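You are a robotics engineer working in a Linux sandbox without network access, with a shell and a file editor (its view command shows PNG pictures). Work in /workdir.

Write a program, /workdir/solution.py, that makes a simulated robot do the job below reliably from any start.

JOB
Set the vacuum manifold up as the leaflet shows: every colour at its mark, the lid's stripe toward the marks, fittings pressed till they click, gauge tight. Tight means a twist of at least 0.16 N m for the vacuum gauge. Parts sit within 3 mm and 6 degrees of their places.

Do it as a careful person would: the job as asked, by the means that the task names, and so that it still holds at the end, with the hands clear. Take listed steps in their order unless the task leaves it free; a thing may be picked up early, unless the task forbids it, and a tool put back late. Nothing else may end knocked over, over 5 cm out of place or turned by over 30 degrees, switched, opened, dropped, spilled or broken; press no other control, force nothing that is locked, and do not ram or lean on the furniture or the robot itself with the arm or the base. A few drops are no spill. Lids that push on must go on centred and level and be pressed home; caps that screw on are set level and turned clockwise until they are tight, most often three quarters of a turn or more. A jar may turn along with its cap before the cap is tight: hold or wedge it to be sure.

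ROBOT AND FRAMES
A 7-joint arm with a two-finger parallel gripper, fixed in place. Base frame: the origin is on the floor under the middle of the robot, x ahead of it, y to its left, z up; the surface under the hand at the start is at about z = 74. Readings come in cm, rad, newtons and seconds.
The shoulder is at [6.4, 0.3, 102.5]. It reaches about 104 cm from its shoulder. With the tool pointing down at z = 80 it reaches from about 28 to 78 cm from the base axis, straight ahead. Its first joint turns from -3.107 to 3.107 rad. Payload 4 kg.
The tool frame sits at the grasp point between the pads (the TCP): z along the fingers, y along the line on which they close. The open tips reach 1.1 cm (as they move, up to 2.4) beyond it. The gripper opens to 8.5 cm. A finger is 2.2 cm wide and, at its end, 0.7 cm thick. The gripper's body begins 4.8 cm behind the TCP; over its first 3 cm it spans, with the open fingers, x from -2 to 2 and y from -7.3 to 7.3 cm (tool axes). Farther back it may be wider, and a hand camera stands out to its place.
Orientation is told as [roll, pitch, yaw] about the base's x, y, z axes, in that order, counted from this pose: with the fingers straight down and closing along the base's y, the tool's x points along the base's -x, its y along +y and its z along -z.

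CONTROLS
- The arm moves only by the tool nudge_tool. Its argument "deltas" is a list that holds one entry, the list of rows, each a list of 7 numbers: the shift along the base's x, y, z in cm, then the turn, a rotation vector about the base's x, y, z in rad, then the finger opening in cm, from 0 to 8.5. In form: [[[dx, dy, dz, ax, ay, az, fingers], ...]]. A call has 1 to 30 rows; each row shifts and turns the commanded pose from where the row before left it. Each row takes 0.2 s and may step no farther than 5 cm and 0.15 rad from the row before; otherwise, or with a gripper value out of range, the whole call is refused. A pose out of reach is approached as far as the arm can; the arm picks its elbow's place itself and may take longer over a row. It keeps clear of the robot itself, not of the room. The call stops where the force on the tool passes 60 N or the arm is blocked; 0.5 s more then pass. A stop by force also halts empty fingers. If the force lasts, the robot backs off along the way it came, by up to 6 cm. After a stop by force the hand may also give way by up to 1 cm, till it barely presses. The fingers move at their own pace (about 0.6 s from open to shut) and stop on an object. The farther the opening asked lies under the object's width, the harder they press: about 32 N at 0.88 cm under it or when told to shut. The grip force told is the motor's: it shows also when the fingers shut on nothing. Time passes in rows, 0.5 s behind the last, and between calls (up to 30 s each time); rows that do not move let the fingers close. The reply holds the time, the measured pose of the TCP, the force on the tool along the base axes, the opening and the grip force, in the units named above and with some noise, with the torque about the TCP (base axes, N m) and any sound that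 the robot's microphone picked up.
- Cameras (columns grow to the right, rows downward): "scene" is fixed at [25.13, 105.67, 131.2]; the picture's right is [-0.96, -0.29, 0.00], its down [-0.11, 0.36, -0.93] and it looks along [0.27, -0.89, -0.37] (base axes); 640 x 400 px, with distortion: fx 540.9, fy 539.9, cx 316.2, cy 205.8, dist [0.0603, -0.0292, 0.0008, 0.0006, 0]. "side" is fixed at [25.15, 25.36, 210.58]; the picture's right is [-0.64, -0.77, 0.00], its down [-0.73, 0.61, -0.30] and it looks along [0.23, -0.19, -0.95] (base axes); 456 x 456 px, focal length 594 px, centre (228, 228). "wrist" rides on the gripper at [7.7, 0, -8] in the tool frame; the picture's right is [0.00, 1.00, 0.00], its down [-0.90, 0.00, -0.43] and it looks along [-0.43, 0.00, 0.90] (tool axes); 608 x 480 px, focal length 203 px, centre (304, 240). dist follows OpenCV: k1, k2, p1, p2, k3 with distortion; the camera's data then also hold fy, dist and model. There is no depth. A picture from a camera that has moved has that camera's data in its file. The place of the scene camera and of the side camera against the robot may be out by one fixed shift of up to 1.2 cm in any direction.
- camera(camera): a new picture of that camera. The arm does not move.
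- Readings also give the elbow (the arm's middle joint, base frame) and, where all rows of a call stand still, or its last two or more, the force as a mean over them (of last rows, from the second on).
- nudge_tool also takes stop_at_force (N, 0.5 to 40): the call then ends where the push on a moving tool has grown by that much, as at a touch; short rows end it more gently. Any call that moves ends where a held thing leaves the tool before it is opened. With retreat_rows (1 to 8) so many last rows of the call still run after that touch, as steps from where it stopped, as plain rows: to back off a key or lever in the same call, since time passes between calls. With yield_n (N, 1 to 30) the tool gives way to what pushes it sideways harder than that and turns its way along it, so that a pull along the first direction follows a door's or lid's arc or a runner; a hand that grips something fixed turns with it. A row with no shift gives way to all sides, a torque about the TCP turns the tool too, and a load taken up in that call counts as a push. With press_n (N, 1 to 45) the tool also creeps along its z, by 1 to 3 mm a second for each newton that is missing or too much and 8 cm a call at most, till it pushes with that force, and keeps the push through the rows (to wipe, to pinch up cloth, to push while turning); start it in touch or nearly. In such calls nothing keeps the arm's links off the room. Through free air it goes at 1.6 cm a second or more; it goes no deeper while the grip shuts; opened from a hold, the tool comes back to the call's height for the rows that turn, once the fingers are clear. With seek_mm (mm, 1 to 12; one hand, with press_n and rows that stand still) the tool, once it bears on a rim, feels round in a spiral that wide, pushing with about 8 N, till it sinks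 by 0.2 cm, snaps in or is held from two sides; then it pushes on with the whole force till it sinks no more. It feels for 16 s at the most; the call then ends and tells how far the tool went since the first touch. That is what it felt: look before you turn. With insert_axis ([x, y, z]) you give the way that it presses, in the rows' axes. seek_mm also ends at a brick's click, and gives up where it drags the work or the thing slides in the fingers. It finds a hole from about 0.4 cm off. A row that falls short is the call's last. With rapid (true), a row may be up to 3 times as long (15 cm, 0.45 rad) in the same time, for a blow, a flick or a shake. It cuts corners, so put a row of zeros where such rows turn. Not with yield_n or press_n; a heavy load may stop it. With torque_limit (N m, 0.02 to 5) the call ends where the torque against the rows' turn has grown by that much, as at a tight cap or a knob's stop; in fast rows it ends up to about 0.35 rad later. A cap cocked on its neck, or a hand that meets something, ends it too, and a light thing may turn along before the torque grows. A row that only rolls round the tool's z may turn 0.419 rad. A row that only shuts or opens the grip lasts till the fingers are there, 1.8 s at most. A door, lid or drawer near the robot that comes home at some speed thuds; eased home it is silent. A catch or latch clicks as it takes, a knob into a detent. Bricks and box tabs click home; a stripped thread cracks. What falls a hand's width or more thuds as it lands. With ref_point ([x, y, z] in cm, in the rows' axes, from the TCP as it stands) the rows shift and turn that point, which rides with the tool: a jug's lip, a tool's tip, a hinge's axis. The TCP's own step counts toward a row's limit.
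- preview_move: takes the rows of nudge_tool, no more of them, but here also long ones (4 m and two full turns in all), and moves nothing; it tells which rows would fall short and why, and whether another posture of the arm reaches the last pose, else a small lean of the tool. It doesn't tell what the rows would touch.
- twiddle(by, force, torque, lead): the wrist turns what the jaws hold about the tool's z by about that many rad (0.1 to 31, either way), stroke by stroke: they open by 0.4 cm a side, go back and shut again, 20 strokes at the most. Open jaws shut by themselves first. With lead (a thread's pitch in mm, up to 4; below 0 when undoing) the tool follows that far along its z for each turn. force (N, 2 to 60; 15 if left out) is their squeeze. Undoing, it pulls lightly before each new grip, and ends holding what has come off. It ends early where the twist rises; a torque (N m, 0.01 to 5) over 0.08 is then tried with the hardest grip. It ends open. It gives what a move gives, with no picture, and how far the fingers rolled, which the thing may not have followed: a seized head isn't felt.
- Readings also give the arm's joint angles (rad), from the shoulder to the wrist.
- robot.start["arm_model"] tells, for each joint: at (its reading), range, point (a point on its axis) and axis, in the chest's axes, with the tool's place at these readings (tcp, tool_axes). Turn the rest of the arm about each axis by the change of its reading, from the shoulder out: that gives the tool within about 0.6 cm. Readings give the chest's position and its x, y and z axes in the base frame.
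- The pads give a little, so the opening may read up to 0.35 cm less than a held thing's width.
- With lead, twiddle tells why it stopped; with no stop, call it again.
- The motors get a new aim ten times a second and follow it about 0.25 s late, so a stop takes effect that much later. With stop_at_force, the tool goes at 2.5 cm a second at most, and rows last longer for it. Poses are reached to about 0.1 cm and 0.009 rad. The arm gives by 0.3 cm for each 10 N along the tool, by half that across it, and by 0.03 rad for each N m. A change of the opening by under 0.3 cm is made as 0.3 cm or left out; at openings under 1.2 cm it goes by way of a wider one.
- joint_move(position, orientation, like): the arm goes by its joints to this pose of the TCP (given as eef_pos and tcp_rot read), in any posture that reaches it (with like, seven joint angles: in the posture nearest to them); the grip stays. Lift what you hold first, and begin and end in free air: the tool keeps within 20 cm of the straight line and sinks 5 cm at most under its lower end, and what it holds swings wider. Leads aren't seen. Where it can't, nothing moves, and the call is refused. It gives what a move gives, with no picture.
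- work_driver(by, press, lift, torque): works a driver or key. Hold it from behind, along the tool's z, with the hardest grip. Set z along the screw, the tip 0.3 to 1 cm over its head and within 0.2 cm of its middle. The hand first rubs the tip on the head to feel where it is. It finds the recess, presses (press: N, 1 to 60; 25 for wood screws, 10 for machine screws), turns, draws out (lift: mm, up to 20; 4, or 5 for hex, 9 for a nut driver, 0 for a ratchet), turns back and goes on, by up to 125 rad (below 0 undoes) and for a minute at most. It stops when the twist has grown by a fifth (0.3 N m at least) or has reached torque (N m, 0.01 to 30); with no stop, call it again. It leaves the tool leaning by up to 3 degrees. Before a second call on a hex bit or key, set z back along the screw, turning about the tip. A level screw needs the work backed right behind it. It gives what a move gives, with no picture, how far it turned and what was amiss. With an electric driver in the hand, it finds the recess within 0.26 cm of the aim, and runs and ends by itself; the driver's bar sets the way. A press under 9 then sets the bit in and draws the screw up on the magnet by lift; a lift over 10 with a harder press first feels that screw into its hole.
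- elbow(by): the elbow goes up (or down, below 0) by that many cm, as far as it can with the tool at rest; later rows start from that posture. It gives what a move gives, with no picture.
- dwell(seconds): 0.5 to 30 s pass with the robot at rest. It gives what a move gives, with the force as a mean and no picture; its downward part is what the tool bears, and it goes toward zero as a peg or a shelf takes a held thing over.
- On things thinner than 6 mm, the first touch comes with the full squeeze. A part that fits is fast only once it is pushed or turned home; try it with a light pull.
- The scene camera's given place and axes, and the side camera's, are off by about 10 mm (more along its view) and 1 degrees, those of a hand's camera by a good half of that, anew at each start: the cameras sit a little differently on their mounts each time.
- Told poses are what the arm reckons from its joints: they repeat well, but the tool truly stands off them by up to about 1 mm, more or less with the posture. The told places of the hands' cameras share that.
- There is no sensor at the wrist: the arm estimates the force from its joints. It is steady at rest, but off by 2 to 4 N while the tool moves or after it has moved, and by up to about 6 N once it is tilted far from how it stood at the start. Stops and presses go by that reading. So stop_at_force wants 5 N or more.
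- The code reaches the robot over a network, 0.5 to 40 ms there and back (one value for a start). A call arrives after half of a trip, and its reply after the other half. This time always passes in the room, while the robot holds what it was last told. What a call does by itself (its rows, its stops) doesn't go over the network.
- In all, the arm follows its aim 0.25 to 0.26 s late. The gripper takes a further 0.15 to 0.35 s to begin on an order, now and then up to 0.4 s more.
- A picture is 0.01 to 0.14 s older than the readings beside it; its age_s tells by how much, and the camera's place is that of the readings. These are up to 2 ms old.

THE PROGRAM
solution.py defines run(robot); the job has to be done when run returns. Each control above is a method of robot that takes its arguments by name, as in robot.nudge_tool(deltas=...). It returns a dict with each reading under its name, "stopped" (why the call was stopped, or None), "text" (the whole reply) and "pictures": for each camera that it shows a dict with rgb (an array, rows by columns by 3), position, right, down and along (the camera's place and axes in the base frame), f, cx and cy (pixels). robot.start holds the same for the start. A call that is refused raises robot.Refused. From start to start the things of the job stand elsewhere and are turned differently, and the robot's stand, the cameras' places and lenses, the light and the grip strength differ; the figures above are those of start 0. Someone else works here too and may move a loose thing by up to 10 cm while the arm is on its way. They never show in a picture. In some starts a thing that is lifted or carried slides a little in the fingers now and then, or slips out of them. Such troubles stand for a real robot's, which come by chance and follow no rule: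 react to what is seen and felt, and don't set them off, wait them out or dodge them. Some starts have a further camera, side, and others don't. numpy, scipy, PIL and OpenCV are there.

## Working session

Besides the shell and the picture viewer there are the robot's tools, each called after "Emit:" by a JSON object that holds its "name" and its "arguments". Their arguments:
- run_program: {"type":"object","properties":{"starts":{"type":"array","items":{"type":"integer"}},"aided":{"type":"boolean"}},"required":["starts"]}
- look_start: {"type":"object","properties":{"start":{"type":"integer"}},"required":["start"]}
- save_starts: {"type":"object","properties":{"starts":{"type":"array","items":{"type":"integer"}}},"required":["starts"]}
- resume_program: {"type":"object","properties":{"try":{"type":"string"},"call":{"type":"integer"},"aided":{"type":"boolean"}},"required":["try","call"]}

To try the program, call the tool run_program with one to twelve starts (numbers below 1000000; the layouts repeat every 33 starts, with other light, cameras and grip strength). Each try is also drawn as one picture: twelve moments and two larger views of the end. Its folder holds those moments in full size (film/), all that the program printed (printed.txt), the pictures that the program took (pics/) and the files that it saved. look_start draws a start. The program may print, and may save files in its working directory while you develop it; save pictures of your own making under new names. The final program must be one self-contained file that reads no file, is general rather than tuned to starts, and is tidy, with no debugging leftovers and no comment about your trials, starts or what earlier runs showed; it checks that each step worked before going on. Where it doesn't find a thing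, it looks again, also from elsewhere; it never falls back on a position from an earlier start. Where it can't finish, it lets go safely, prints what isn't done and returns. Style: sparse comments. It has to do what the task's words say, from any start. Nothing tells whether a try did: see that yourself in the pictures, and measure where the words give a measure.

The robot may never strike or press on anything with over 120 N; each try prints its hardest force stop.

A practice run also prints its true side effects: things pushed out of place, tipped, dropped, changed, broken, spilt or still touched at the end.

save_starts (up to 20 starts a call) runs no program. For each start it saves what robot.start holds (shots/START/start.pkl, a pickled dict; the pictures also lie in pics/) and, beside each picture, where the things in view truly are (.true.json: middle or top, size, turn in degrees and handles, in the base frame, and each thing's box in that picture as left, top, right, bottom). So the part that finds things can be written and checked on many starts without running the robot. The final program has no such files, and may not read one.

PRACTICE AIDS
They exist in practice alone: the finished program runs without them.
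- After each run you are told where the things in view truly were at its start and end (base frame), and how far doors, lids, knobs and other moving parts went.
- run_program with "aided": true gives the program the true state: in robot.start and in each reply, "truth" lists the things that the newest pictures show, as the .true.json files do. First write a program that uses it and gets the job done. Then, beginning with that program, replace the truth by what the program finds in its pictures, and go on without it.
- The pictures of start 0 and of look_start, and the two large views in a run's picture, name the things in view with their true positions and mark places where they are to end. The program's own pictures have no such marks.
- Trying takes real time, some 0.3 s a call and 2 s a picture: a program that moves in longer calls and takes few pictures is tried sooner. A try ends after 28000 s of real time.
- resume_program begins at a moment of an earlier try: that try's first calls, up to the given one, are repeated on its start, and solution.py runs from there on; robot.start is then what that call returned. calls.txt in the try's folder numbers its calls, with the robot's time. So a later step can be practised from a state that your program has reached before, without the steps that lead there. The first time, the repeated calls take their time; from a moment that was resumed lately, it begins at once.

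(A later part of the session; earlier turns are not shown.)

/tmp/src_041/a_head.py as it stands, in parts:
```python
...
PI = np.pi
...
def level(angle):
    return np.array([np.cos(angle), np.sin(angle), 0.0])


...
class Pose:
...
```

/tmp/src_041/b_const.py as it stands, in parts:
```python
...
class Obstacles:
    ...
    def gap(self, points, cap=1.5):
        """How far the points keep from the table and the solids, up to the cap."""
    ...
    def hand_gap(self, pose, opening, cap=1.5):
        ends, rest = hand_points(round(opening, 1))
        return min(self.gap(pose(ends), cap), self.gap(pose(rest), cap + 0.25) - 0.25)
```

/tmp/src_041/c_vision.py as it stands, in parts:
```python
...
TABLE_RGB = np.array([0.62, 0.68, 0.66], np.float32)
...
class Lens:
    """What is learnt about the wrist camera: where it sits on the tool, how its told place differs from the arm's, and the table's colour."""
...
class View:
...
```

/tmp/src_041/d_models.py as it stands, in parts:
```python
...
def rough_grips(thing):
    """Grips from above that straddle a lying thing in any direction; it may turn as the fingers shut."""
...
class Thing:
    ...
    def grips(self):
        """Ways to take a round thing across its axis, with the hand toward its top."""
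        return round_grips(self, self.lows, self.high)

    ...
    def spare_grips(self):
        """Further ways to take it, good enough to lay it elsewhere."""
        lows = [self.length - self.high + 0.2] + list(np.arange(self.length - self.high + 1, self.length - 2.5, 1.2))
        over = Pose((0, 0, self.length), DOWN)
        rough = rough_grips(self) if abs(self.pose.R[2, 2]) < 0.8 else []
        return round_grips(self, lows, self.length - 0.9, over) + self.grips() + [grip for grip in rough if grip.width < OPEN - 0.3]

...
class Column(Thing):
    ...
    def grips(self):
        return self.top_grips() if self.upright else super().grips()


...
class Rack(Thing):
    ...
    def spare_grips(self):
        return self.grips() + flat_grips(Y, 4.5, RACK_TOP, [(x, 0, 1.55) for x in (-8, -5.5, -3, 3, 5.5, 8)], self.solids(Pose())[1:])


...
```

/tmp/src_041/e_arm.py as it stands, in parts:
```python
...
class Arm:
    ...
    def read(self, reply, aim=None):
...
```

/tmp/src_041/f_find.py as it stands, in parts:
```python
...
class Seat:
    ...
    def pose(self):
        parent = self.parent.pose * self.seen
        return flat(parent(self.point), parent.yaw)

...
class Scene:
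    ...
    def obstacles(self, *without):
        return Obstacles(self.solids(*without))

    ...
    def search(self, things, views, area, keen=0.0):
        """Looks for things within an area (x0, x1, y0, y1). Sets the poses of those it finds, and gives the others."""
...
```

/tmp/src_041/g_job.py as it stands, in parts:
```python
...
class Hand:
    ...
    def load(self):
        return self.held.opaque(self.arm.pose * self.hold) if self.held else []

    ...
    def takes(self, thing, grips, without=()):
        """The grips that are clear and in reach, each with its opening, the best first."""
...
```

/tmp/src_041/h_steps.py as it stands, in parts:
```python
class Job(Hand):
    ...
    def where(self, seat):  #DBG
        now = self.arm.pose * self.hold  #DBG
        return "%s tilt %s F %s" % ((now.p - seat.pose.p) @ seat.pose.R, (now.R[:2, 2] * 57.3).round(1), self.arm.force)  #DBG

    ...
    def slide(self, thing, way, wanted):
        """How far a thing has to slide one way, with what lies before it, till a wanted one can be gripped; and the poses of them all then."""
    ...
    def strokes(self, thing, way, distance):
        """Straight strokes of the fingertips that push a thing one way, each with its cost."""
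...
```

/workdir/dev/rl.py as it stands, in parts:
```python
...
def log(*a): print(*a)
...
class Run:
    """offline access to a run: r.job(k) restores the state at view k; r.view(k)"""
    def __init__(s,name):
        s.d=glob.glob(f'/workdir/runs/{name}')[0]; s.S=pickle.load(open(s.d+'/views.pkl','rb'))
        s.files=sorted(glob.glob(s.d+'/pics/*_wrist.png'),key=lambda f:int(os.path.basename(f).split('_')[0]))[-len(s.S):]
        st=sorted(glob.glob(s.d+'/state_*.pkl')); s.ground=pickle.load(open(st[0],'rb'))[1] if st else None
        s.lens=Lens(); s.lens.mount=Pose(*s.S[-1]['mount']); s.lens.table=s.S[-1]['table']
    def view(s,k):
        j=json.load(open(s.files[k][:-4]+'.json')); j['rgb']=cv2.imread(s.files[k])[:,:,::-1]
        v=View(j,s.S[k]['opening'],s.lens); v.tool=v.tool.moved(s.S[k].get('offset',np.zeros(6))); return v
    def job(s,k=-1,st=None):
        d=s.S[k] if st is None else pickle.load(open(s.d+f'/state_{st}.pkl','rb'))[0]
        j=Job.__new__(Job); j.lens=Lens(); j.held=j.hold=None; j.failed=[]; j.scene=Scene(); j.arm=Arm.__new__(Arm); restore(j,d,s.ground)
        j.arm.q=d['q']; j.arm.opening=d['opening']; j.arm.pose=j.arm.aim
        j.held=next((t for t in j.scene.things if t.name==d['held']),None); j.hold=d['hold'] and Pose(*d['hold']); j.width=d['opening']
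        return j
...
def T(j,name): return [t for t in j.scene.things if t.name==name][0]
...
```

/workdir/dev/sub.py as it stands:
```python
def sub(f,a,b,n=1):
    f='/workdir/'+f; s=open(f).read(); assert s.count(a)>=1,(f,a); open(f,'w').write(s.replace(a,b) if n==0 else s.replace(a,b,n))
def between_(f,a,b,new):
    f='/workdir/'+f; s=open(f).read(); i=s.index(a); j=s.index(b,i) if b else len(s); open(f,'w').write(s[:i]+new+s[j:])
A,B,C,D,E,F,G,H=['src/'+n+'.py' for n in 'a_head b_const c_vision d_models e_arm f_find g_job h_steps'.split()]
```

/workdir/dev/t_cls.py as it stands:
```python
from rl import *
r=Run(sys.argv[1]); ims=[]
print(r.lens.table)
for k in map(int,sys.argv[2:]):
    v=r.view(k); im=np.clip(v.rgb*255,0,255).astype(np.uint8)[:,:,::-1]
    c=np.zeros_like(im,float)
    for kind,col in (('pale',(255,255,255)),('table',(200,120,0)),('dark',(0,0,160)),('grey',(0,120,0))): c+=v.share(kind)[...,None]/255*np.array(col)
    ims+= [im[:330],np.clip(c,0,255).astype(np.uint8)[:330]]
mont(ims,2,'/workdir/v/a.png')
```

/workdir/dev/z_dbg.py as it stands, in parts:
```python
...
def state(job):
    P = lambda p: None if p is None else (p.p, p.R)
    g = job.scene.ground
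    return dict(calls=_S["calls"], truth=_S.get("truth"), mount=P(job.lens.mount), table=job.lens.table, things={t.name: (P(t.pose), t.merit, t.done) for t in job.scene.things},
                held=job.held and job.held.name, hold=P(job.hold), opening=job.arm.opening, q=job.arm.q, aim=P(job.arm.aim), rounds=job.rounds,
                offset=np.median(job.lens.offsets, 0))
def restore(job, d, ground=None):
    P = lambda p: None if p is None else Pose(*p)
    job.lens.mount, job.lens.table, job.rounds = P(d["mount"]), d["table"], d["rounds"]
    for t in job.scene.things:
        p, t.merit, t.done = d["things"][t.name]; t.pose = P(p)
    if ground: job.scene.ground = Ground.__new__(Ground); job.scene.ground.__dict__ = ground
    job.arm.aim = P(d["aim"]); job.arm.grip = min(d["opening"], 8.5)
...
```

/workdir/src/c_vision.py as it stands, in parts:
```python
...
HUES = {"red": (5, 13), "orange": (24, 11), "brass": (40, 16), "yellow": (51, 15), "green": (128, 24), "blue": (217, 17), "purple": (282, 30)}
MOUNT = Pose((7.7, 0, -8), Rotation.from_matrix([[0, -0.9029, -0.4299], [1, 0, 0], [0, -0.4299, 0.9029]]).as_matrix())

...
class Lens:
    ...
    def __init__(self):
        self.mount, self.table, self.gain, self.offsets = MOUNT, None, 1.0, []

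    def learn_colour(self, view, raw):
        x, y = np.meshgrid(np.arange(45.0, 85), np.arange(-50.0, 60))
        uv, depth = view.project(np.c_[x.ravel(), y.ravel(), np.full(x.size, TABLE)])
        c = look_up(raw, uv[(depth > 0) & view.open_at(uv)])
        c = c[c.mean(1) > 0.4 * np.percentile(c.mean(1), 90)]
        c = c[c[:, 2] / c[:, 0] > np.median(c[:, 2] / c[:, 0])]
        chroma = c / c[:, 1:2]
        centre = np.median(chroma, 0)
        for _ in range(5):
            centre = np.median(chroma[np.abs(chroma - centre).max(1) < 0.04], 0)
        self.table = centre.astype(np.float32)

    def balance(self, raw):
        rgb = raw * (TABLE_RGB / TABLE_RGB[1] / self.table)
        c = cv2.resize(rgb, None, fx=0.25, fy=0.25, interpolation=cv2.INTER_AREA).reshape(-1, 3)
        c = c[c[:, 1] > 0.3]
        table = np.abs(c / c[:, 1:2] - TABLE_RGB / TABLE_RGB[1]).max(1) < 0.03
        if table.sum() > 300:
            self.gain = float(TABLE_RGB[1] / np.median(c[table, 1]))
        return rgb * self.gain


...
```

```bash
cd /workdir/dev; cat sv.py; python3 - <<'E'
import cv2,glob,numpy as np
fs=sorted(glob.glob('/workdir/runs/041_start49/pics/*_wrist.png'))
im=cv2.imread(fs[10])[:,:,::-1]
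for y in (30,120,200): print(im[y,300:480:12].tolist())
print(im[215,110:310:10].tolist())
im=cv2.imread(fs[6])[:,:,::-1]
print(im[60,100:430:25].tolist()); print(im[205:330:10,262].tolist())
E
```

```text
from rl import *
from tf import report
import time,resource,lib
def survey(run,extra=()):
    r=Run(run); n=[k for k,d in enumerate(r.S) if d['calls']<=min(int(f.split('_')[-1][:-4]) for f in glob.glob(r.d+'/state_*.pkl'))]
    vs=[r.view(k) for k in n]; j=r.job(n[-1]); sc=j.scene
    for t in sc.things[2:]: t.pose=None
    t0=time.time(); sc.search(sc.things[2:],vs,j.area(),keen=0.08)
    print(run,'%.0fs'%(time.time()-t0),report(sc,int(run.split('start')[1])),resource.getrusage(0).ru_maxrss//1024,'MB')
    return r,j,vs
if __name__=='__main__':
    for a in sys.argv[1:]: survey(a)
[[240, 254, 242], [242, 254, 243], [244, 254, 244], [245, 255, 246], [244, 255, 245], [246, 255, 247], [247, 255, 247], [247, 255, 247], [248, 255, 250], [250, 255, 250], [252, 254, 253], [254, 255, 254], [252, 255, 253], [251, 255, 253], [143, 136, 108]]
[[114, 112, 102], [187, 201, 188], [227, 245, 230], [244, 255, 246], [247, 255, 247], [251, 255, 251], [251, 255, 252], [254, 255, 254], [252, 254, 253], [255, 255, 255], [253, 255, 254], [253, 255, 252], [254, 255, 254], [214, 218, 200], [154, 148, 115]]
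[[255, 255, 250], [189, 201, 188], [248, 255, 248], [255, 255, 255], [255, 255, 255], [255, 255, 254], [255, 255, 255], [253, 254, 252], [251, 254, 250], [254, 255, 254], [253, 255, 251], [254, 255, 251], [253, 255, 251], [156, 149, 118], [151, 144, 112]]
[[254, 255, 250], [254, 255, 255], [255, 255, 255], [156, 146, 117], [254, 254, 252], [254, 254, 253], [226, 218, 203], [255, 255, 255], [255, 255, 255], [255, 255, 240], [255, 255, 255], [255, 255, 255], [255, 255, 255], [255, 255, 254], [254, 255, 255], [255, 255, 255], [255, 255, 245], [255, 240, 183], [240, 181, 88], [255, 255, 254]]
[[255, 255, 255], [255, 255, 255], [255, 255, 255], [255, 255, 255], [255, 255, 255], [255, 255, 255], [255, 254, 255], [254, 254, 254], [255, 255, 255], [255, 255, 255], [254, 255, 255], [255, 255, 255], [255, 255, 254], [255, 255, 255]]
[[255, 255, 253], [255, 255, 250], [195, 188, 166], [255, 255, 255], [254, 255, 255], [126, 116, 91], [255, 255, 255], [255, 255, 255], [118, 109, 87], [255, 255, 255], [255, 255, 251], [255, 255, 252], [255, 255, 255]]
```

```bash
cd /workdir/dev; python3 - <<'E'
from sub import *
sub(C,'''MOUNT = Pose(''','''CLIP = 0.975
MOUNT = Pose(''')
sub(C,"self.mount, self.table, self.gain, self.offsets = MOUNT, None, 1.0, []","self.mount, self.table, self.gain, self.burnt, self.offsets = MOUNT, None, 1.0, False, []")
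sub(C,'''        c = c[c[:, 2] / c[:, 0] > np.median(c[:, 2] / c[:, 0])]
''','''        self.burnt = np.mean(c[:, 1] > CLIP) > 0.25
        if self.burnt:
            c = np.r_[c[(c.max(1) < CLIP) & (c[:, 1] > 0.75) & (c[:, 0] < 0.975 * c[:, 1])], [TABLE_RGB]]
        else:
            c = c[c[:, 2] / c[:, 0] > np.median(c[:, 2] / c[:, 0])]
''')
sub(C,'''    def balance(self, raw):
        rgb = raw * (TABLE_RGB''','''    def mend(self, raw):
        """Gives overexposed patches a colour again: the table's if they are wide or border on it, or else a warm white."""
        table = (raw / self.table).max(2, keepdims=True) * self.table
        alike = np.abs(np.minimum(table, 1) - raw).max(2) < 0.03
        count, labels = cv2.connectedComponents((alike & (raw.max(2) > CLIP)).astype(np.uint8), connectivity=4)
        beside = cv2.dilate(labels.astype(np.float32), np.ones((3, 3), np.uint8)).astype(int) * (labels == 0)
        touching, rim, area = (np.bincount(patches.ravel(), minlength=count) for patches in (beside * alike, beside, labels))
        bare = (touching > 0.25 * rim) | (area > 0.06 * labels.size)
        return np.where(labels[..., None] > 0, np.where(bare[labels, None], table, raw * np.float32((1.04, 1, 0.95))), raw)

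    def balance(self, raw):
        rgb = (self.mend(raw) if self.burnt else raw) * (TABLE_RGB''')
E
sed -i 's/table=job.lens.table,/table=job.lens.table, burnt=job.lens.burnt,/; s/    job.lens.mount, job.lens.table, job.rounds = P(d\["mount"\]), d\["table"\], d\["rounds"\]/&; job.lens.burnt = d.get("burnt", False)/' z_dbg.py
python3 - <<'E'
s=open('/workdir/dev/rl.py').read()
s=s.replace("s.lens.table=s.S[-1]['table']\n","""s.lens.table=s.S[-1]['table']
        f=s.d+'/pics/000_wrist.png'
        if not os.path.exists(s.d+'/resumed'):
            j=json.load(open(f[:-4]+'.json')); j['rgb']=cv2.imread(f)[:,:,::-1]; L=Lens(); View(j,8.5,L)
            if L.burnt: s.lens.table,s.lens.burnt=L.table,True
""")
open('/workdir/dev/rl.py','w').write(s)
E
python3 t_cls.py 041_start49 5 6 9
```

```text
[0.93 1.   0.94]
```

View /workdir/v/a.png

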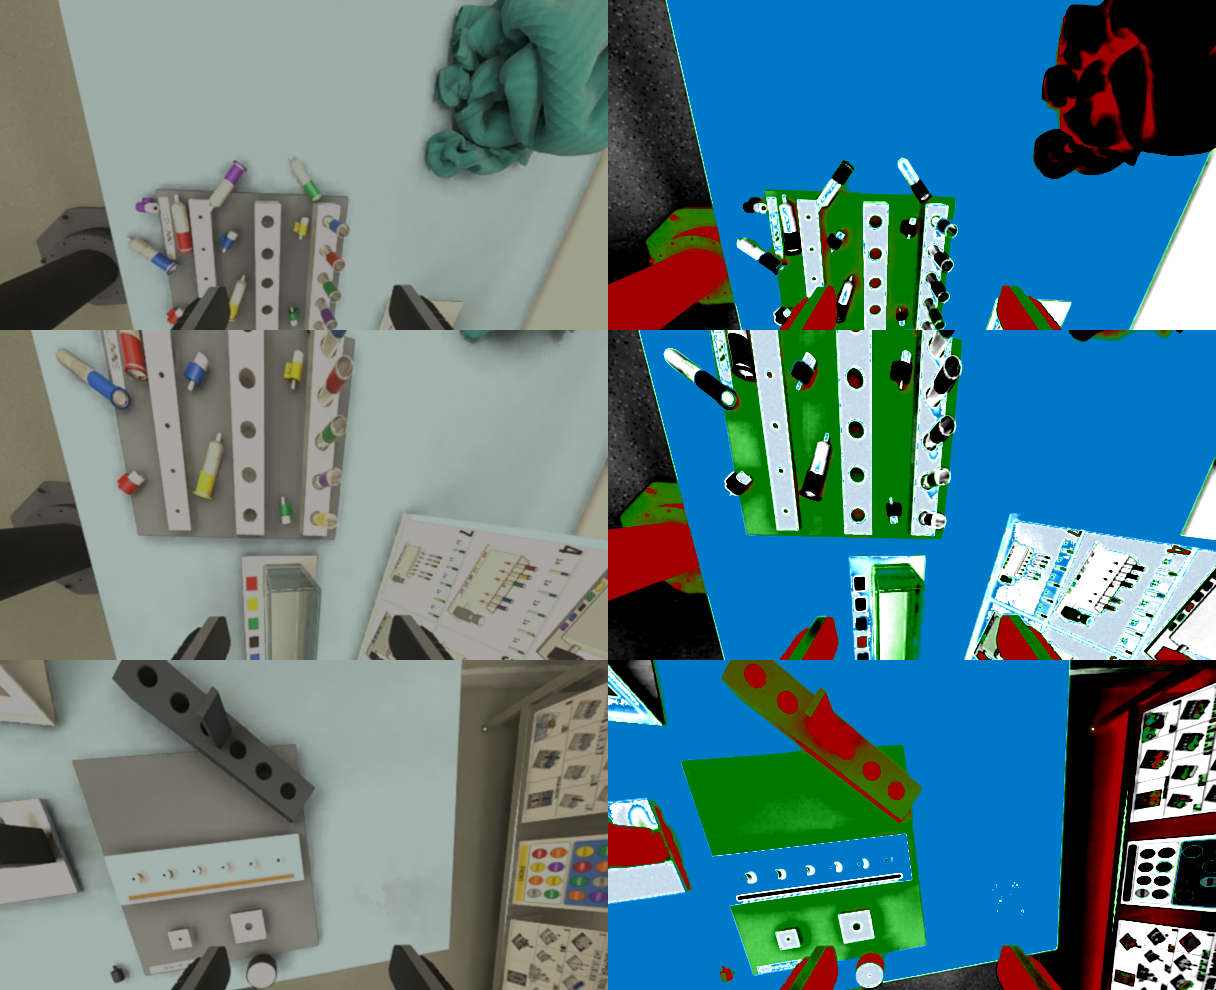

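```bash
cd /workdir/dev; python3 - <<'E'
from sub import *
between_(C,"    def mend(self, raw):","    def balance(",'''    def mend(self, raw):
        """Gives overexposed patches a colour again: the table's if they border on it, or else a warm white."""
        table = (raw / self.table).max(2, keepdims=True) * self.table
        alike = np.abs(np.minimum(table, 1) - raw).max(2) < 0.03

        def bordering(mask, share):
            count, labels = cv2.connectedComponents(mask, connectivity=4)
            beside = cv2.dilate(labels.astype(np.float32), np.ones((3, 3), np.uint8)).astype(int) * (labels == 0)
            touching, rim = (np.bincount(patches.ravel(), minlength=count) for patches in (beside * alike, beside))
            return (touching > share * rim)[labels]

        burnt = (alike & (raw.max(2) > CLIP)).astype(np.uint8)
        wide = cv2.morphologyEx(burnt, cv2.MORPH_OPEN, cv2.getStructuringElement(cv2.MORPH_ELLIPSE, (51, 51)))
        bare = bordering(burnt, 0.1) & ((wide > 0) | bordering(burnt - wide, 0.3))
        return np.where(burnt[..., None], np.where(bare[..., None], table, raw * np.float32((1.06, 1.01, 0.95))), raw)

''')
E
python3 t_cls.py 041_start49 5 8 9; cat tf.py | head -30
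```

```text
[0.93 1.   0.94]
from lib import *
from tr import truth
import time
NAMES={'rack':'collection rack','lid':'manifold lid','plug':'blanking plug'}
def terr(th,tr):
    n=NAMES.get(th.name,th.name.replace(' tube',' collection tube').replace(' column',' filter column'))
    if n not in tr or th.pose is None: return None
    c=th.pose({Rack:(0,0,3.93),Lid:(0,0,1.33),Stopcock:(.29,0,1.6)}.get(type(th),(0,0,th.length/2))); return np.linalg.norm(c-tr[n]['centre'])
def short(th): return th.name.split()[0][:3]+(th.name.split()[-1][:3].title() if ' ' in th.name else '')
def report(sc,s):
    tr=truth(s%33); line=[]
    for th in sc.things[2:]:
        e=terr(th,tr)
        if th.pose is None: line.append(short(th)+' NONE')
        elif e is not None and e>.3: line.append('%s %.2f e%.2f!'%(short(th),th.merit,e))
        elif th.merit<.45: line.append('%s %.2f'%(short(th),th.merit))
    return ' | '.join(line)
def scene(s,close=False):
    V,T=loadx(f'010_start{s}')
    W=[v for v in V if close or v.eye.p[2]>102]
    area=(T.p[0]-30,T.p[0]+28,-66,56); t0=time.time()
    sc=Scene(); sc.tank.pose=T; sc.ground=Ground(W); sc.search([sc.leaflet],W,(T.p[0]+7,T.p[0]+25,T.p[1]-30,T.p[1]+30)); sc.search(sc.things[2:],W,area)
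    print(s,'%.0fs'%(time.time()-t0),report(sc,s))
    return V,sc
if __name__=='__main__':
    import lib
    if os.environ.get('V'): lib.VERBOSE=1
    ims=[]
    for s in sys.argv[2:]:
        V,sc=scene(int(s),sys.argv[1]=='c'); items=[(o.model,o.pose) for o in sc.things if o.model and o.pose]
```

View /workdir/v/a.png

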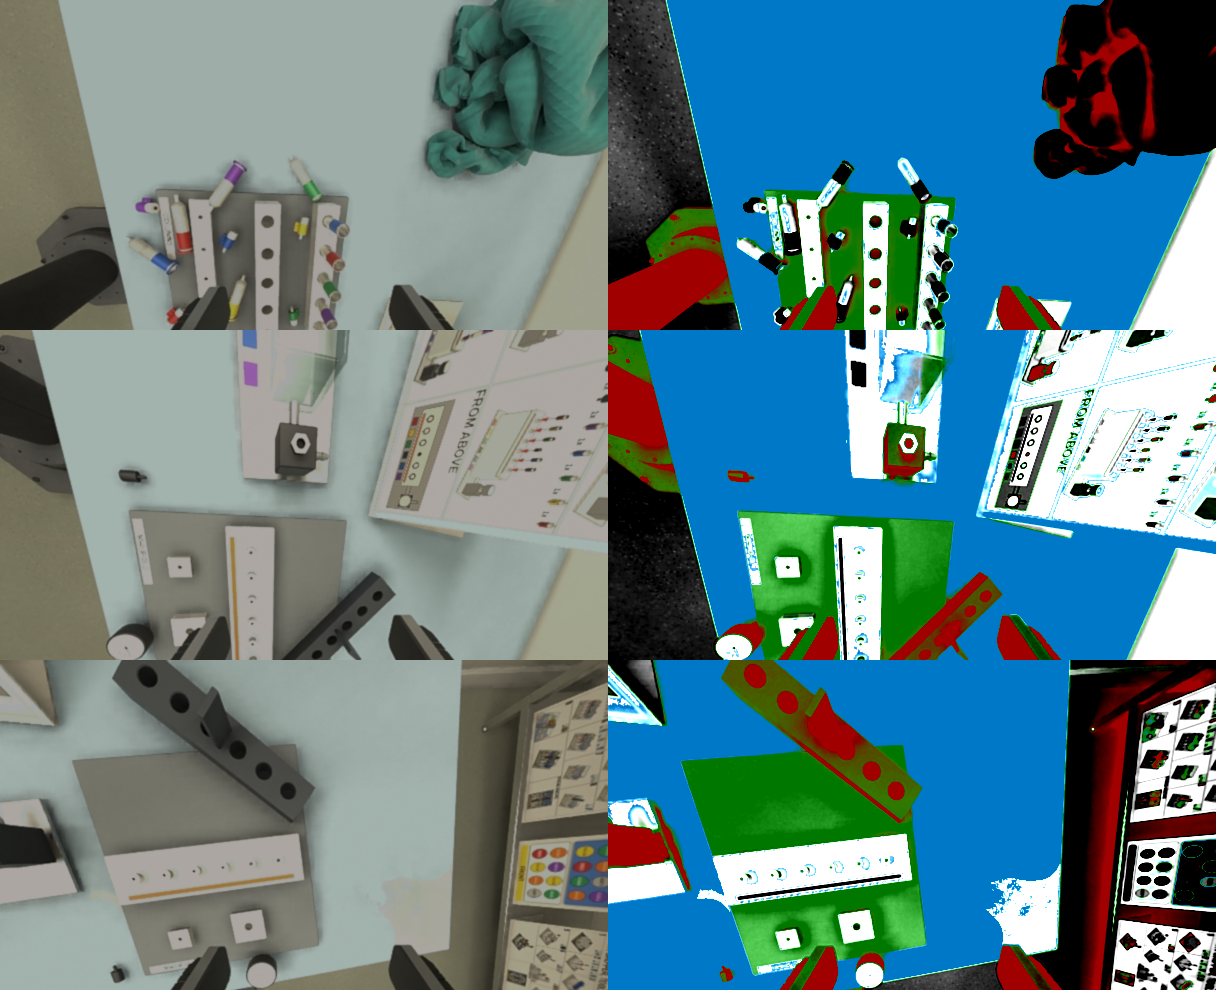

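```bash
cd /workdir/dev; sed -i 's/    for t in sc.things\[2:\]: t.pose=None/&\n    if r.lens.burnt: sc.ground=Ground(vs); sc.search([sc.leaflet],vs,(sc.tank.pose.p[0]+7,sc.tank.pose.p[0]+25,-30,30)); print("burnt",r.lens.table,sc.leaflet.pose.p)/' sv.py; ls -d ../runs/*start22 ../runs/*start26; python3 sv.py 041_start49; cd ..; grep -v "  look\| tap " runs/041_start47/log.txt | sed -n '/green stopcock trouble/,/MARK green stopcock/p' | cut -c1-190 | head -70
```

```text
../runs/010_start22
../runs/032_start22
burnt [0.93 1.   0.94] [84.24 -1.5  74.  ]
041_start49 22s parTra 0.39 | lid NONE | gau NONE | yelCol 0.59 e0.93! | greCol 0.48 e0.56! | redSto 0.54 e0.44! | purSto NONE 262 MB
 412   774 green stopcock trouble 0.2
 421   791   refit parts tray 0.47 364 [ 0.05 -0.23 -0.  ]
 421   791   refit red column 0.68 356 [ 0.05 -0.09 -0.07]
 421   791   refit green stopcock 0.85 201 [ 0.1   0.06 -0.09]
 421   791   at [38.53 25.71 74.07] [0.67 0.57 0.48] yaw 116.6 merit 0.85 seat [62.4   0.11 85.49]
 421   791   grip cost 1.17 open 2.25 lean 1 [-0.87  1.66  3.98] axis [ 0.87  0.   -0.5 ] tried 1
 425   797   last look 0.69 58 aside 0.13, all 0.73 [-0.01  0.    0.01]
 428   800   at grip [ 0.05 -0.04 -0.04] [1.3 0.3 0.5] None
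 429   802   shut 1.17 of 1.15 41.9 [ 1.6  0.3 -0.4] None
 432   804   hold firm 0.55 31 [-0.09 -0.07  0.    0.   -0.    0.   -0.01 -0.    0.   -0.16] slid 0.62 [-0.11 -0.08  0.01  0.    0.    0.    0.   -0.    0.   -0.22]
 434   808   hold firm 0.48 32 [-0.02 -0.03  0.    0.   -0.   -0.    0.   -0.    0.   -0.37] slid 0.48 [-0.02 -0.03  0.01  0.    0.01 -0.    0.01 -0.    0.   -0.34]
 434   808   sight tank 0.45 18 [-0.07  0.01  0.   -0.04]
 434   808   sight lid 0.69 105 [-0.08  0.11  0.03  0.32]
 434   808   hover error [-0.14  0.29 -1.24  0.    0.01  0.  ]
 436   810   hold firm 0.48 32 [-0.   -0.01  0.    0.   -0.    0.    0.   -0.    0.   -0.32] slid 0.48 [-0.   -0.01  0.    0.   -0.    0.    0.   -0.    0.   -0.33]
 436   810   sight tank 0.65 23 [-0.13  0.05  0.01 -0.13]
 436   810   sight lid 0.74 100 [-0.12  0.14  0.04  0.31]
 436   810   hover error [ 0.06 -0.19  0.14 -0.   -0.01 -0.  ]
 438   810   hold firm 0.48 32 [-0.   -0.    0.    0.   -0.    0.    0.   -0.    0.   -0.32] slid 0.49 [-0.   -0.    0.    0.    0.    0.    0.01 -0.    0.   -0.34]
 438   810   sight tank 0.71 26 [-0.12  0.09  0.02 -0.17]
 438   810   sight lid 0.73 105 [-0.12  0.12  0.03  0.31]
 438   810   hover error [ 0.02  0.07 -0.    0.    0.    0.  ]
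 440   812   over [-0.08 -0.    1.24] tilt [ 0.3 -0.1] F [-0.4  2.1  0.8]
 451   828 green stopcock trouble 0.4
 456   833   refit green stopcock 0.57 323 [ 0.05 -0.14 -0.04]
 456   833   at [62.31  0.17 85.62] [-0. -0.  1.] yaw 108.7 merit 0.57 seat [62.27  0.23 85.49]
 460   839   last look 0.51 57 aside 0.09, all 0.54 [-0.02  0.01  0.01]
 463   842   at grip [-0.07 -0.01  0.05] [ 0.3 -0.3  0.6] None
 464   842   wing 107.8 (was 108.6) score 0.94 0 [ 0.03 -0.05 -4.88]
 468   847   shut 1.13 of 1.15 41.9 [ 0.3 -0.1  1.3] None
 468   847   turn 69.4 rel 0.0
 469   849   turn -0.1 rel -69.5
 470   851   push 15 {} {'stopped': None}
 470   851   pressed 15 [0.07 0.07 0.06] tilt [ 0.2 -0. ] F [ 0.7  0.1 15. ]
 471   853   HEARD snap
 471   853   push 24 {} {'stopped': None, 'heard': 'snap'}
 471   853   pressed 24 [ 0.06  0.11 -0.05] tilt [ 0.1 -0. ] F [-0.9  0.  23.2]
 472   855   push 4.6 {} {'stopped': None}
 472   855   eased [ 0.07  0.11 -0.04] tilt [ 0.1 -0.1] F [4.6 1.6 5.2]
 476   859 MARK green stopcock True real 904ls: cannot access '../runs/*start26': No such file or directory
```

```bash
cd /workdir; grep -v "  look" runs/041_start47/log.txt | sed -n '/ plug trouble/,/MARK purple stopcock/p' | cut -c1-190 | head -90
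```

```text
 614  1069 plug trouble 0.2
 619  1079   refit plug 0.82 112 [ 0.11 -0.11  0.  ]
 619  1079   at [49.12 -8.78 74.6 ] [ 0.66 -0.75 -0.  ] yaw 41.0 merit 0.82 seat [62.24 -3.19 85.49]
 619  1079   grip cost 1.61 open 2.30 lean 1 [-1.38  1.44  2.49] axis [ 1.    0.   -0.02] tried 1
 623  1084   last look 0.91 34 aside 0.14, all 0.76 [ 0.04  0.12 -0.04]
 626  1088   at grip [ 0.07  0.   -0.06] [-0.8 -1.1  2.2] None
 627  1089   shut 1.25 of 1.20 41.7 [ 0.1 -1.   2.8] None
 630  1091   hold firm 0.77 20 [-0.   -0.09  0.    0.    0.    0.    0.   -0.    0.   -0.27] slid 0.70 [-0.01 -0.08  0.01  0.   -0.    0.   -0.   -0.    0.   -0.19]
 632  1098   hold firm 0.72 21 [ 0.01 -0.03  0.    0.    0.    0.    0.   -0.   -0.   -0.25] slid 0.72 [ 0.01 -0.03  0.01  0.    0.01  0.   -0.   -0.    0.   -0.24]
 632  1098   sight tank 0.16 20 [ 0.01 -0.    0.    0.04]
 632  1098   sight lid 0.50 222 [ 0.01  0.23  0.07 -0.44]
 632  1098   hover error [ 0.02  0.3  -1.08  0.    0.    0.  ]
 634  1099   hold firm 0.71 22 [ 0.01 -0.    0.    0.    0.   -0.    0.   -0.   -0.   -0.32] slid 0.73 [-0.02  0.01  0.01 -0.    0.04 -0.    0.    0.    0.   -0.3 ]
 634  1099   sight tank 0.14 35 [0.01 0.   0.   0.04]
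 634  1099   sight lid 0.48 305 [-0.01  0.22  0.1  -0.22]
 634  1099   hover error [-0.08  0.02 -0.03  0.    0.   -0.  ]
 636  1100   over [ 0.07 -0.03  1.25] tilt [-0.1 -0. ] F [0.  2.9 1.2]
 637  1102   tap [ 0.1  -0.05  0.67] tilt [ 0.1 -0.4] F [0.4 1.9 1.6] True
 640  1107   tap [-0.1  -0.01  0.66] tilt [-0.1 -0. ] F [0.5 2.  2. ] True
 643  1111   tap [0.04 0.16 0.67] tilt [-0.2  0. ] F [-0.3  3.4  2.2] True
 646  1116   tap [-0.03 -0.09  0.67] tilt [-0.3  0.2] F [-0.5  1.7  1.3] True
 649  1120   tap [0.05 0.11 0.67] tilt [-0.1  0.2] F [1.1 1.2 1. ] True
 652  1124   tap [0.03 0.57 0.69] tilt [-0.2 -0.2] F [1.  0.9 2.5] True
 655  1130   tap [-0.51 -0.16 -0.02] tilt [-0.2  0.1] F [-0.4  3.2  2.7] True
 658  1137   tap [ 0.44 -0.36 -0.02] tilt [-0.5 -0.2] F [0.6 2.9 1.4] True
 661  1141   tap [0.08 0.33 0.63] tilt [-0.1 -0. ] F [0.3 2.2 2. ] True
 664  1146   tap [-0.53  0.33  0.66] tilt [ 0. -0.] F [-0.1  3.2  2.3] True
 667  1150   tap [0.   0.37 0.65] tilt [-0.6 -0.1] F [-0.4  1.   3.7] True
 670  1156   tap [ 0.23 -0.39 -0.  ] tilt [ 0.  -0.2] F [0.5 1.1 3.3] True
 673  1161   tap [0.64 0.45 0.68] tilt [-0.2  0.2] F [1.  3.4 1.3] True
 676  1166   tap [0.13 0.47 0.26] tilt [-0.2 -0.1] F [0.9 1.7 3.8] True
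 680  1170 plug trouble 0.4
 683  1181   HEARD pop
 688  1186   refit plug 0.68 91 [-0.36  0.03 -0.03]
 688  1186   at [62.34 -3.2  85.73] [-0.    0.06  1.  ] yaw 27.0 merit 0.68 seat [62.23 -2.97 85.49]
 692  1191   last look 0.70 32 aside 0.07, all 0.74 [-0.01 -0.01 -0.04]
 695  1194   at grip [ 0.02 -0.02  0.  ] [-0.1  0.8  1.1] None
 696  1195   shut 1.21 of 1.20 42.1 [-0.2  0.3  1.1] None
 697  1197   push 15 {} {'stopped': None}
 697  1197   pressed 15 [0.18 0.16 0.17] tilt [-0.2 -0.1] F [-4.6  0.  14.6]
 698  1199   HEARD snap
 698  1199   push 24 {} {'stopped': None, 'heard': 'snap'}
 698  1199   pressed 24 [0.2  0.14 0.06] tilt [-0.4 -0.1] F [-7.5  0.1 24.8]
 699  1201   push 4.1 {} {'stopped': None}
 699  1201   eased [0.19 0.08 0.06] tilt [-0.3 -0.1] F [0.8 0.1 4. ]
 703  1205 MARK plug True real 1270
 703  1205 purple stopcock trouble 0.2
 708  1212   refit parts tray 0.34 378 [ 0.2  -0.18 -0.  ]
 708  1212   refit red column 0.71 303 [0.04 0.06 0.02]
 708  1212   refit blue column 0.51 84 [ 0.13 -0.13  0.  ]
 708  1212   refit purple stopcock 0.85 177 [ 0.18 -0.01  0.  ]
 708  1212   at [44.03 18.01 75.66] [0.02 1.   0.  ] yaw -1.0 merit 0.85 seat [61.92 -9.78 85.49]
 708  1212   hindered by []
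 708  1212   SETBACK no grip
 710  1224 purple stopcock trouble 1.4
 714  1228   refit parts tray 0.33 342 [ 0.23 -0.18 -0.  ]
 714  1228   refit red column 0.72 330 [0.01 0.02 0.01]
 714  1228   refit blue column 0.56 91 [ 0.15 -0.13  0.  ]
 714  1228   refit purple stopcock 0.85 204 [-0.1 -0.   0. ]
 714  1228   at [43.93 18.   75.66] [0.01 1.   0.  ] yaw -0.7 merit 0.85 seat [61.92 -9.78 85.49]
 714  1228   hindered by []
 714  1228   SETBACK no grip
 716  1241 purple stopcock trouble 2.6
 720  1244   refit parts tray 0.39 307 [ 0.24 -0.18 -0.  ]
 720  1244   refit red column 0.75 348 [-0.01 -0.01 -0.05]
 720  1244   refit blue column 0.00 0 [0. 0. 0.]
 720  1244   refit purple stopcock 0.83 214 [ 0.08 -0.01  0.  ]
 720  1244   at [44.01 17.99 75.66] [ 0.01  1.   -0.  ] yaw -0.8 merit 0.83 seat [61.92 -9.78 85.49]
 720  1244   hindered by []
 720  1244   SETBACK no grip
 722  1256 purple stopcock trouble 3.8
 726  1259   refit parts tray 0.37 398 [ 0.26 -0.17 -0.  ]
 726  1259   refit red column 0.75 305 [-0.    0.04  0.02]
 726  1259   refit blue column 0.56 118 [ 0.12 -0.11  0.  ]
 726  1259   refit purple stopcock 0.88 183 [-0.05  0.06  0.  ]
 726  1259   at [43.96 18.05 75.66] [0.01 1.   0.  ] yaw -0.6 merit 0.88 seat [61.92 -9.78 85.49]
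 726  1259   hindered by []
 726  1259   SETBACK no grip
 728  1272 purple stopcock trouble 5.0
 732  1276   refit parts tray 0.46 400 [ 0.25 -0.22 -0.  ]
 732  1276   refit red column 0.75 312 [ 0.04 -0.06  0.03]
 732  1276   refit blue column 0.55 102 [ 0.16 -0.15  0.  ]
 732  1276   refit purple stopcock 0.88 196 [ 0.08 -0.04  0.  ]
 732  1276   at [44.03 18.   75.66] [0.02 1.   0.  ] yaw -1.0 merit 0.88 seat [61.92 -9.78 85.49]
 732  1276   hindered by []
 732  1276   SETBACK no grip
 734  1287 MARK purple stopcock False real 1404
```

```bash
cd /workdir; awk '$1>=676 && $1<=686' runs/041_start47/replies.txt | sed -E 's/\| (torque|elbow|chest|joints allow)[^|]*//g' | cut -c1-330; grep -n "look" runs/041_start47/log.txt | awk '$2>=634 && $2<=712' | grep -v last | tr '\n' ';'
```

```text
676 nudge_tool {'stop_at_force': 5} 15 clock: 1166.3 | eef_pos: [60.71, -2.58, 88.28] | tcp_rot: [-0.075, 1.551, 2.733] | force: [0.9, 1.7, 3.8] | opening: 1.25 | gripper_force: 41.8 | joint angles: [1.208, 1.861, 1.23, 2.382, -0.429, -0.895, -1.571] | stopped in row 11: the force on the tool changed by as much as was asked; the
677 nudge_tool {} 1 clock: 1167.5 | eef_pos: [60.67, -2.58, 88.18] | tcp_rot: [-0.07, 1.551, 2.738] | force: [1.4, 1.5, 2.3] | mean force: [1.21, 1.71, 2.89] | opening: 1.68 | gripper_force: 0.0 | joint angles: [1.21, 1.862, 1.229, 2.382, -0.433, -0.894, -1.571] 
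678 nudge_tool {} 2 clock: 1168.4 | eef_pos: [60.68, -2.57, 88.19] | tcp_rot: [-0.093, 1.551, 2.716] | force: [1.3, 1.5, 2.4] | mean force: [1.46, 1.49, 2.41] | opening: 1.68 | gripper_force: 0.1 | joint angles: [1.21, 1.862, 1.229, 2.382, -0.433, -0.894, -1.571] 
679 nudge_tool {} 3 clock: 1169.5 | eef_pos: [59.34, -2.09, 88.19] | tcp_rot: [-0.103, 1.552, 2.705] | force: [0.9, 3.1, -0.3] | opening: 1.68 | gripper_force: 0.1 | joint angles: [1.244, 1.864, 1.206, 2.414, -0.449, -0.895, -1.573] 
680 nudge_tool {} 2 clock: 1170.4 | eef_pos: [56.71, -1.13, 88.36] | tcp_rot: [-0.096, 1.552, 2.714] | force: [0.3, 1.8, 0.2] | opening: 1.68 | gripper_force: 0.1 | joint angles: [1.314, 1.862, 1.162, 2.475, -0.48, -0.894, -1.576] 
681 nudge_tool {} 1 clock: 1172.3 | eef_pos: [56.74, -1.22, 88.33] | tcp_rot: [-0.143, 1.552, 2.672] | force: [0.9, 1.2, 0.2] | mean force: [0.7, 1.37, 0.23] | opening: 8.5 | gripper_force: 0.0 | joint angles: [1.306, 1.866, 1.161, 2.478, -0.48, -0.911, -1.583] 
682 nudge_tool {} 1 clock: 1174.5 | eef_pos: [56.65, -1.25, 89.36] | tcp_rot: [-0.153, 1.552, 2.663] | force: [0.1, 2.6, 1.3] | opening: 8.5 | gripper_force: 0.1 | joint angles: [1.297, 1.841, 1.185, 2.498, -0.447, -0.929, -1.583] 
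683 joint_move {'position': [50.0, 0.0, 107.0], 'orientation': [0.0, 0.2500000000000002, 3.141592653589793], 'like': [-1.2901173136508877e-17, 0.13673474508859218, -0.0, 1.6647733752196612, -2.0685268764724703e-17, 1.0900845332815399, -1.0230305444119944e-16]} 0 clock: 1181.3 | eef_pos: [49.96, -0.07, 106.96] | tcp_rot: [0.0, 0.
684 nudge_tool {} 2 clock: 1182.2 | eef_pos: [49.96, -0.07, 106.94] | tcp_rot: [0.0, 0.253, 3.136] | force: [0.4, 0.9, 0.3] | mean force: [0.45, 0.86, 0.16] | opening: 8.5 | gripper_force: 0.1 | joint angles: [0.037, 0.133, 0.049, 1.672, -0.009, 1.084, 0.007] 
685 nudge_tool {} 5 clock: 1184.5 | eef_pos: [57.84, -9.06, 91.35] | tcp_rot: [-0.001, 0.0, 3.089] | force: [-0.6, 0.8, 2.3] | opening: 8.5 | gripper_force: 0.1 | joint angles: [-0.143, 0.625, 0.058, 1.419, -0.04, 1.1, 0.155] 
686 camera {'camera': 'wrist'} 0 taken
508: 634  1099   look 132;530: 686  1184   look 133;531: 688  1186   look 134;534: 692  1191   look 135;547: 706  1211   look 136;548: 708  1212   look 137;557: 712  1227   look 138;
```

```bash
cd /workdir; python3 - <<'E'
import glob,re,collections
out=collections.defaultdict(list)
for f in sorted(glob.glob('runs/03[3-6]*/log.txt')+glob.glob('runs/04*/log.txt')):
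    cur=None
    for l in open(f):
        m=re.search(r'\d+ (\w+ ?\w*) trouble',l)
        if m: cur=dict(name=m.group(1),taps=0,set=[],run=f.split('/')[1]); continue
        if cur is None: continue
        m=re.search(r'grip cost ([\d.]+).* axis \[\s*(\S+)\s+(\S+)\s+(\S+?)\s*\]',l)
        if m and float(m.group(1))<2.5 and ('stopcock' in cur['name'] or 'plug' in cur['name']):
            out[round(abs(float(m.group(4))),1)].append(cur)
        if ' tap ' in l: cur['taps']+=1
        if 'SETBACK' in l: cur['set'].append(l.split('SETBACK')[1].strip()[:22])
for k in sorted(out):
    v=[c for c in out[k] if c['taps'] or c['set']]
    if v: print(k,len(v),'taps %.1f'%(sum(c['taps'] for c in v)/len(v)),collections.Counter(s for c in v for s in c['set']))
E
cd dev; python3 rl.py 041_start47 2 4 70 "purple stopcock" 136:138 137:138 138:139 139:140
```

```text
0.0 4 taps 7.8 Counter()
0.2 17 taps 8.8 Counter({'it does not go in': 1})
0.4 9 taps 2.9 Counter()
0.5 19 taps 3.5 Counter({'no way to carry it': 2, 'it slides in the finge': 1})
0.6 14 taps 7.9 Counter({'it does not go in': 1})
0.7 24 taps 4.7 Counter({'it has been moved': 1, 'it slides in the finge': 1})
0.8 19 taps 6.1 Counter()
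0.9 47 taps 3.3 Counter({'stopped in row 4: the ': 1, 'it slides in the finge': 1, 'no way to carry it': 1})
1.0 3 taps 22.0 Counter()
```

View /workdir/v/a.png

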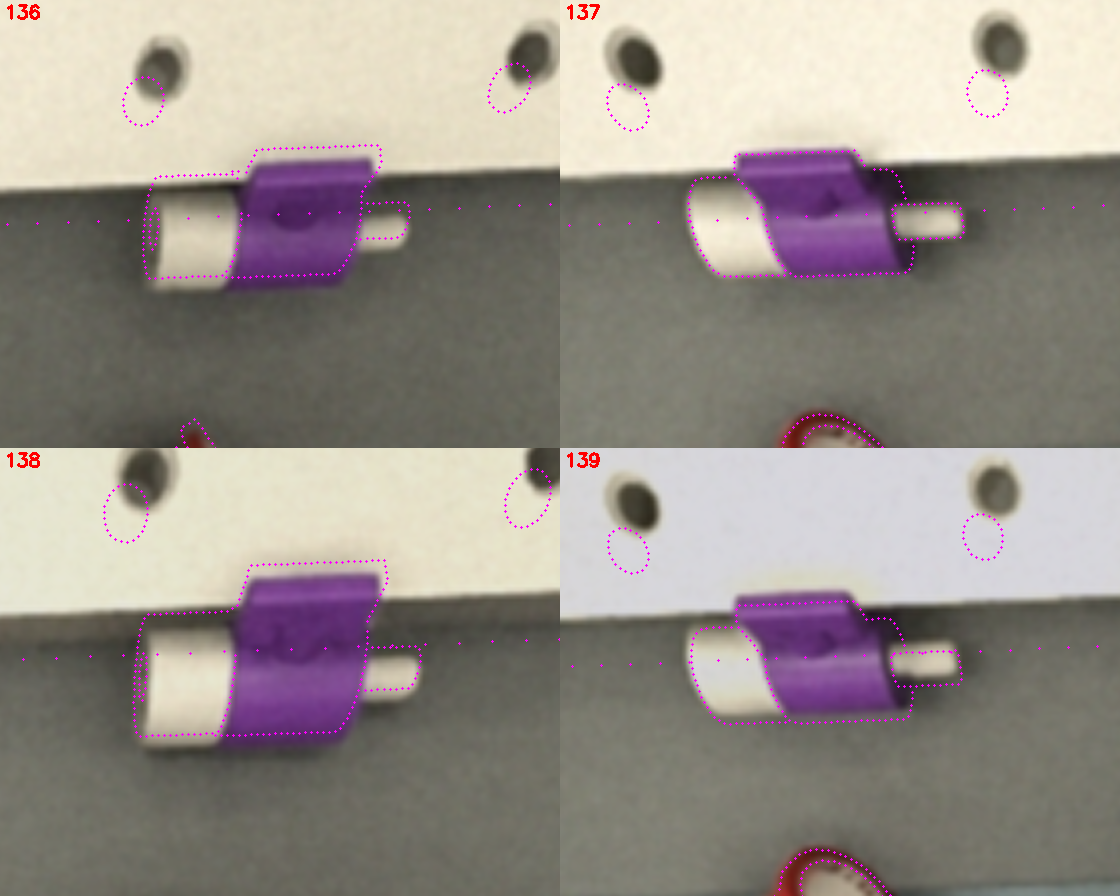

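```bash
cd /workdir/dev; cat > t_tray.py <<'E'
from rl import *
r=Run(sys.argv[1]); last=None
for k,d in enumerate(r.S):
    p=d['things']['parts tray'][0]
    if p is not None:
        P=Pose(*p); s=(np.round(P.p,2).tolist(),round(np.degrees(P.yaw),1))
        if s!=last: print(k,d['calls'],s,'%.2f'%d['things']['parts tray'][1])
        last=s
E
python3 t_tray.py 041_start47 | head -30; grep "refit parts tray" ../runs/041_start47/log.txt | head -30 | cut -c1-80
```

```text
10 25 ([45.75, 25.69, 74.0], np.float64(0.5)) 0.39
16 37 ([45.73, 25.6, 74.0], np.float64(-0.6)) 0.55
58 223 ([45.65, 25.73, 74.0], np.float64(-0.7)) 0.72
66 257 ([45.51, 25.72, 74.01], np.float64(-0.8)) 0.73
74 291 ([45.73, 25.73, 74.01], np.float64(-0.7)) 0.68
99 425 ([45.78, 25.5, 74.01], np.float64(-1.1)) 0.47
110 489 ([45.44, 25.72, 74.01], np.float64(-0.9)) 0.53
146 736 ([45.69, 25.5, 74.01], np.float64(-0.7)) 0.46
148 742 ([45.76, 25.49, 74.0], np.float64(-1.1)) 0.44
151 753 ([45.59, 25.76, 74.0], np.float64(-0.7)) 0.44
154 771 ([45.65, 25.62, 74.01], np.float64(-0.6)) 0.50
159 811 ([45.67, 25.58, 74.0], np.float64(-0.4)) 0.46
165 841 ([45.57, 25.64, 74.0], np.float64(-0.7)) 0.65
170 875 ([45.76, 25.64, 74.0], np.float64(-0.7)) 0.56
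176 902 ([45.62, 25.67, 73.99], np.float64(-0.8)) 0.68
181 937 ([45.69, 25.66, 73.99], np.float64(-0.4)) 0.49
190 990 ([45.62, 25.67, 73.98], np.float64(-0.7)) 0.66
 218   472   refit parts tray 0.72 1212 [-0.08  0.13  0.01]
 253   526   refit parts tray 0.73 1118 [-0.14 -0.02  0.  ]
 287   574   refit parts tray 0.68 1232 [0.22 0.01 0.  ]
 361   702   refit parts tray 0.58 68 [-0.01 -0.23 -0.  ]
 421   791   refit parts tray 0.47 364 [ 0.05 -0.23 -0.  ]
 485   878   refit parts tray 0.53 450 [-0.34  0.22  0.  ]
 555   982   refit parts tray 0.45 76 [ 0.09 -0.1  -0.  ]
 708  1212   refit parts tray 0.34 378 [ 0.2  -0.18 -0.  ]
 714  1228   refit parts tray 0.33 342 [ 0.23 -0.18 -0.  ]
 720  1244   refit parts tray 0.39 307 [ 0.24 -0.18 -0.  ]
 726  1259   refit parts tray 0.37 398 [ 0.26 -0.17 -0.  ]
 732  1276   refit parts tray 0.46 400 [ 0.25 -0.22 -0.  ]
 738  1291   refit parts tray 0.44 198 [ 0.08 -0.02 -0.  ]
 767  1326   refit parts tray 0.50 1021 [ 0.07 -0.14  0.  ]
 807  1385   refit parts tray 0.46 845 [ 0.02 -0.04 -0.  ]
 837  1440   refit parts tray 0.65 968 [-0.11  0.06 -0.01]
 871  1492   refit parts tray 0.56 1291 [ 0.2 -0.   0. ]
 898  1529   refit parts tray 0.68 1294 [-0.14  0.04 -0.01]
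 933  1593   refit parts tray 0.49 854 [ 0.07 -0.02 -0.  ]
 986  1683   refit parts tray 0.66 1192 [-0.07  0.02 -0.  ]
```

```bash
cd /workdir/dev; cat > t_47.py <<'E'
from rl import *
r=Run('041_start47')
for k in (138,146):
    j=r.job(k); t=T(j,'purple stopcock'); sc=j.scene
    print(k,t.centre,t.pose.R[:,0],'gap',sc.obstacles(t).gap(t.body+0.2*Z),[ (u.name,u.centre) for u in sc.lying])
    print(len(j.takes(t,t.grips())),len(j.takes(t,t.spare_grips())))
    ob=sc.obstacles(t); g=sorted([(ob.hand_gap(t.pose*g.pose,g.width+.35,.8),g.width,g.cost) for g in t.spare_grips()])[::-1]; print(np.array(g[:4]))
    wanted={t: sorted(rough_grips(t), key=lambda g: g.cost + (g.width > 4))[:60]}
    for a in np.arange(16)*PI/8+sc.parts_tray.pose.yaw:
        s=j.slide(t,level(a),wanted)
        if s: print('  %.0f'%np.degrees(a),s[0],len(list(j.strokes(t,level(a),s[0]))))
E
python3 t_47.py
```

```text
138 [44.05 19.56 75.66] [ 0.54 -0.01  0.84] gap -0.4986233874718169 [('red column', array([39.51, 22.06, 75.37])), ('yellow column', array([49.87, 28.99, 75.92])), ('green column', array([57.77, 21.12, 75.92])), ('blue column', array([49.73, 20.37, 75.92])), ('purple stopcock', array([44.05, 19.56, 75.66]))]
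0 0
[[-0.17  3.18  3.65]
 [-0.17  3.18  3.65]
 [-0.17  3.18  3.39]
 [-0.17  3.18  3.39]]
  112 5.7 0
  179 1.7 0
  224 4.7 0
  247 3.7 0
  269 6.7 0
146 [44.06 19.55 75.66] [ 0.54 -0.01  0.84] gap -0.25328199004610563 [('red column', array([39.55, 22.05, 75.38])), ('yellow column', array([49.87, 28.99, 75.92])), ('green column', array([57.77, 21.12, 75.92])), ('blue column', array([49.73, 20.37, 75.92])), ('purple stopcock', array([44.06, 19.55, 75.66]))]
0 0
[[0.09 3.18 3.65]
 [0.09 3.18 3.65]
 [0.09 3.18 3.39]
 [0.09 3.18 3.39]]
  112 2.7 0
  157 1.7 0
  179 1.7 0
  202 1.7 0
  224 4.7 0
  247 4.7 0
  269 6.7 0
```

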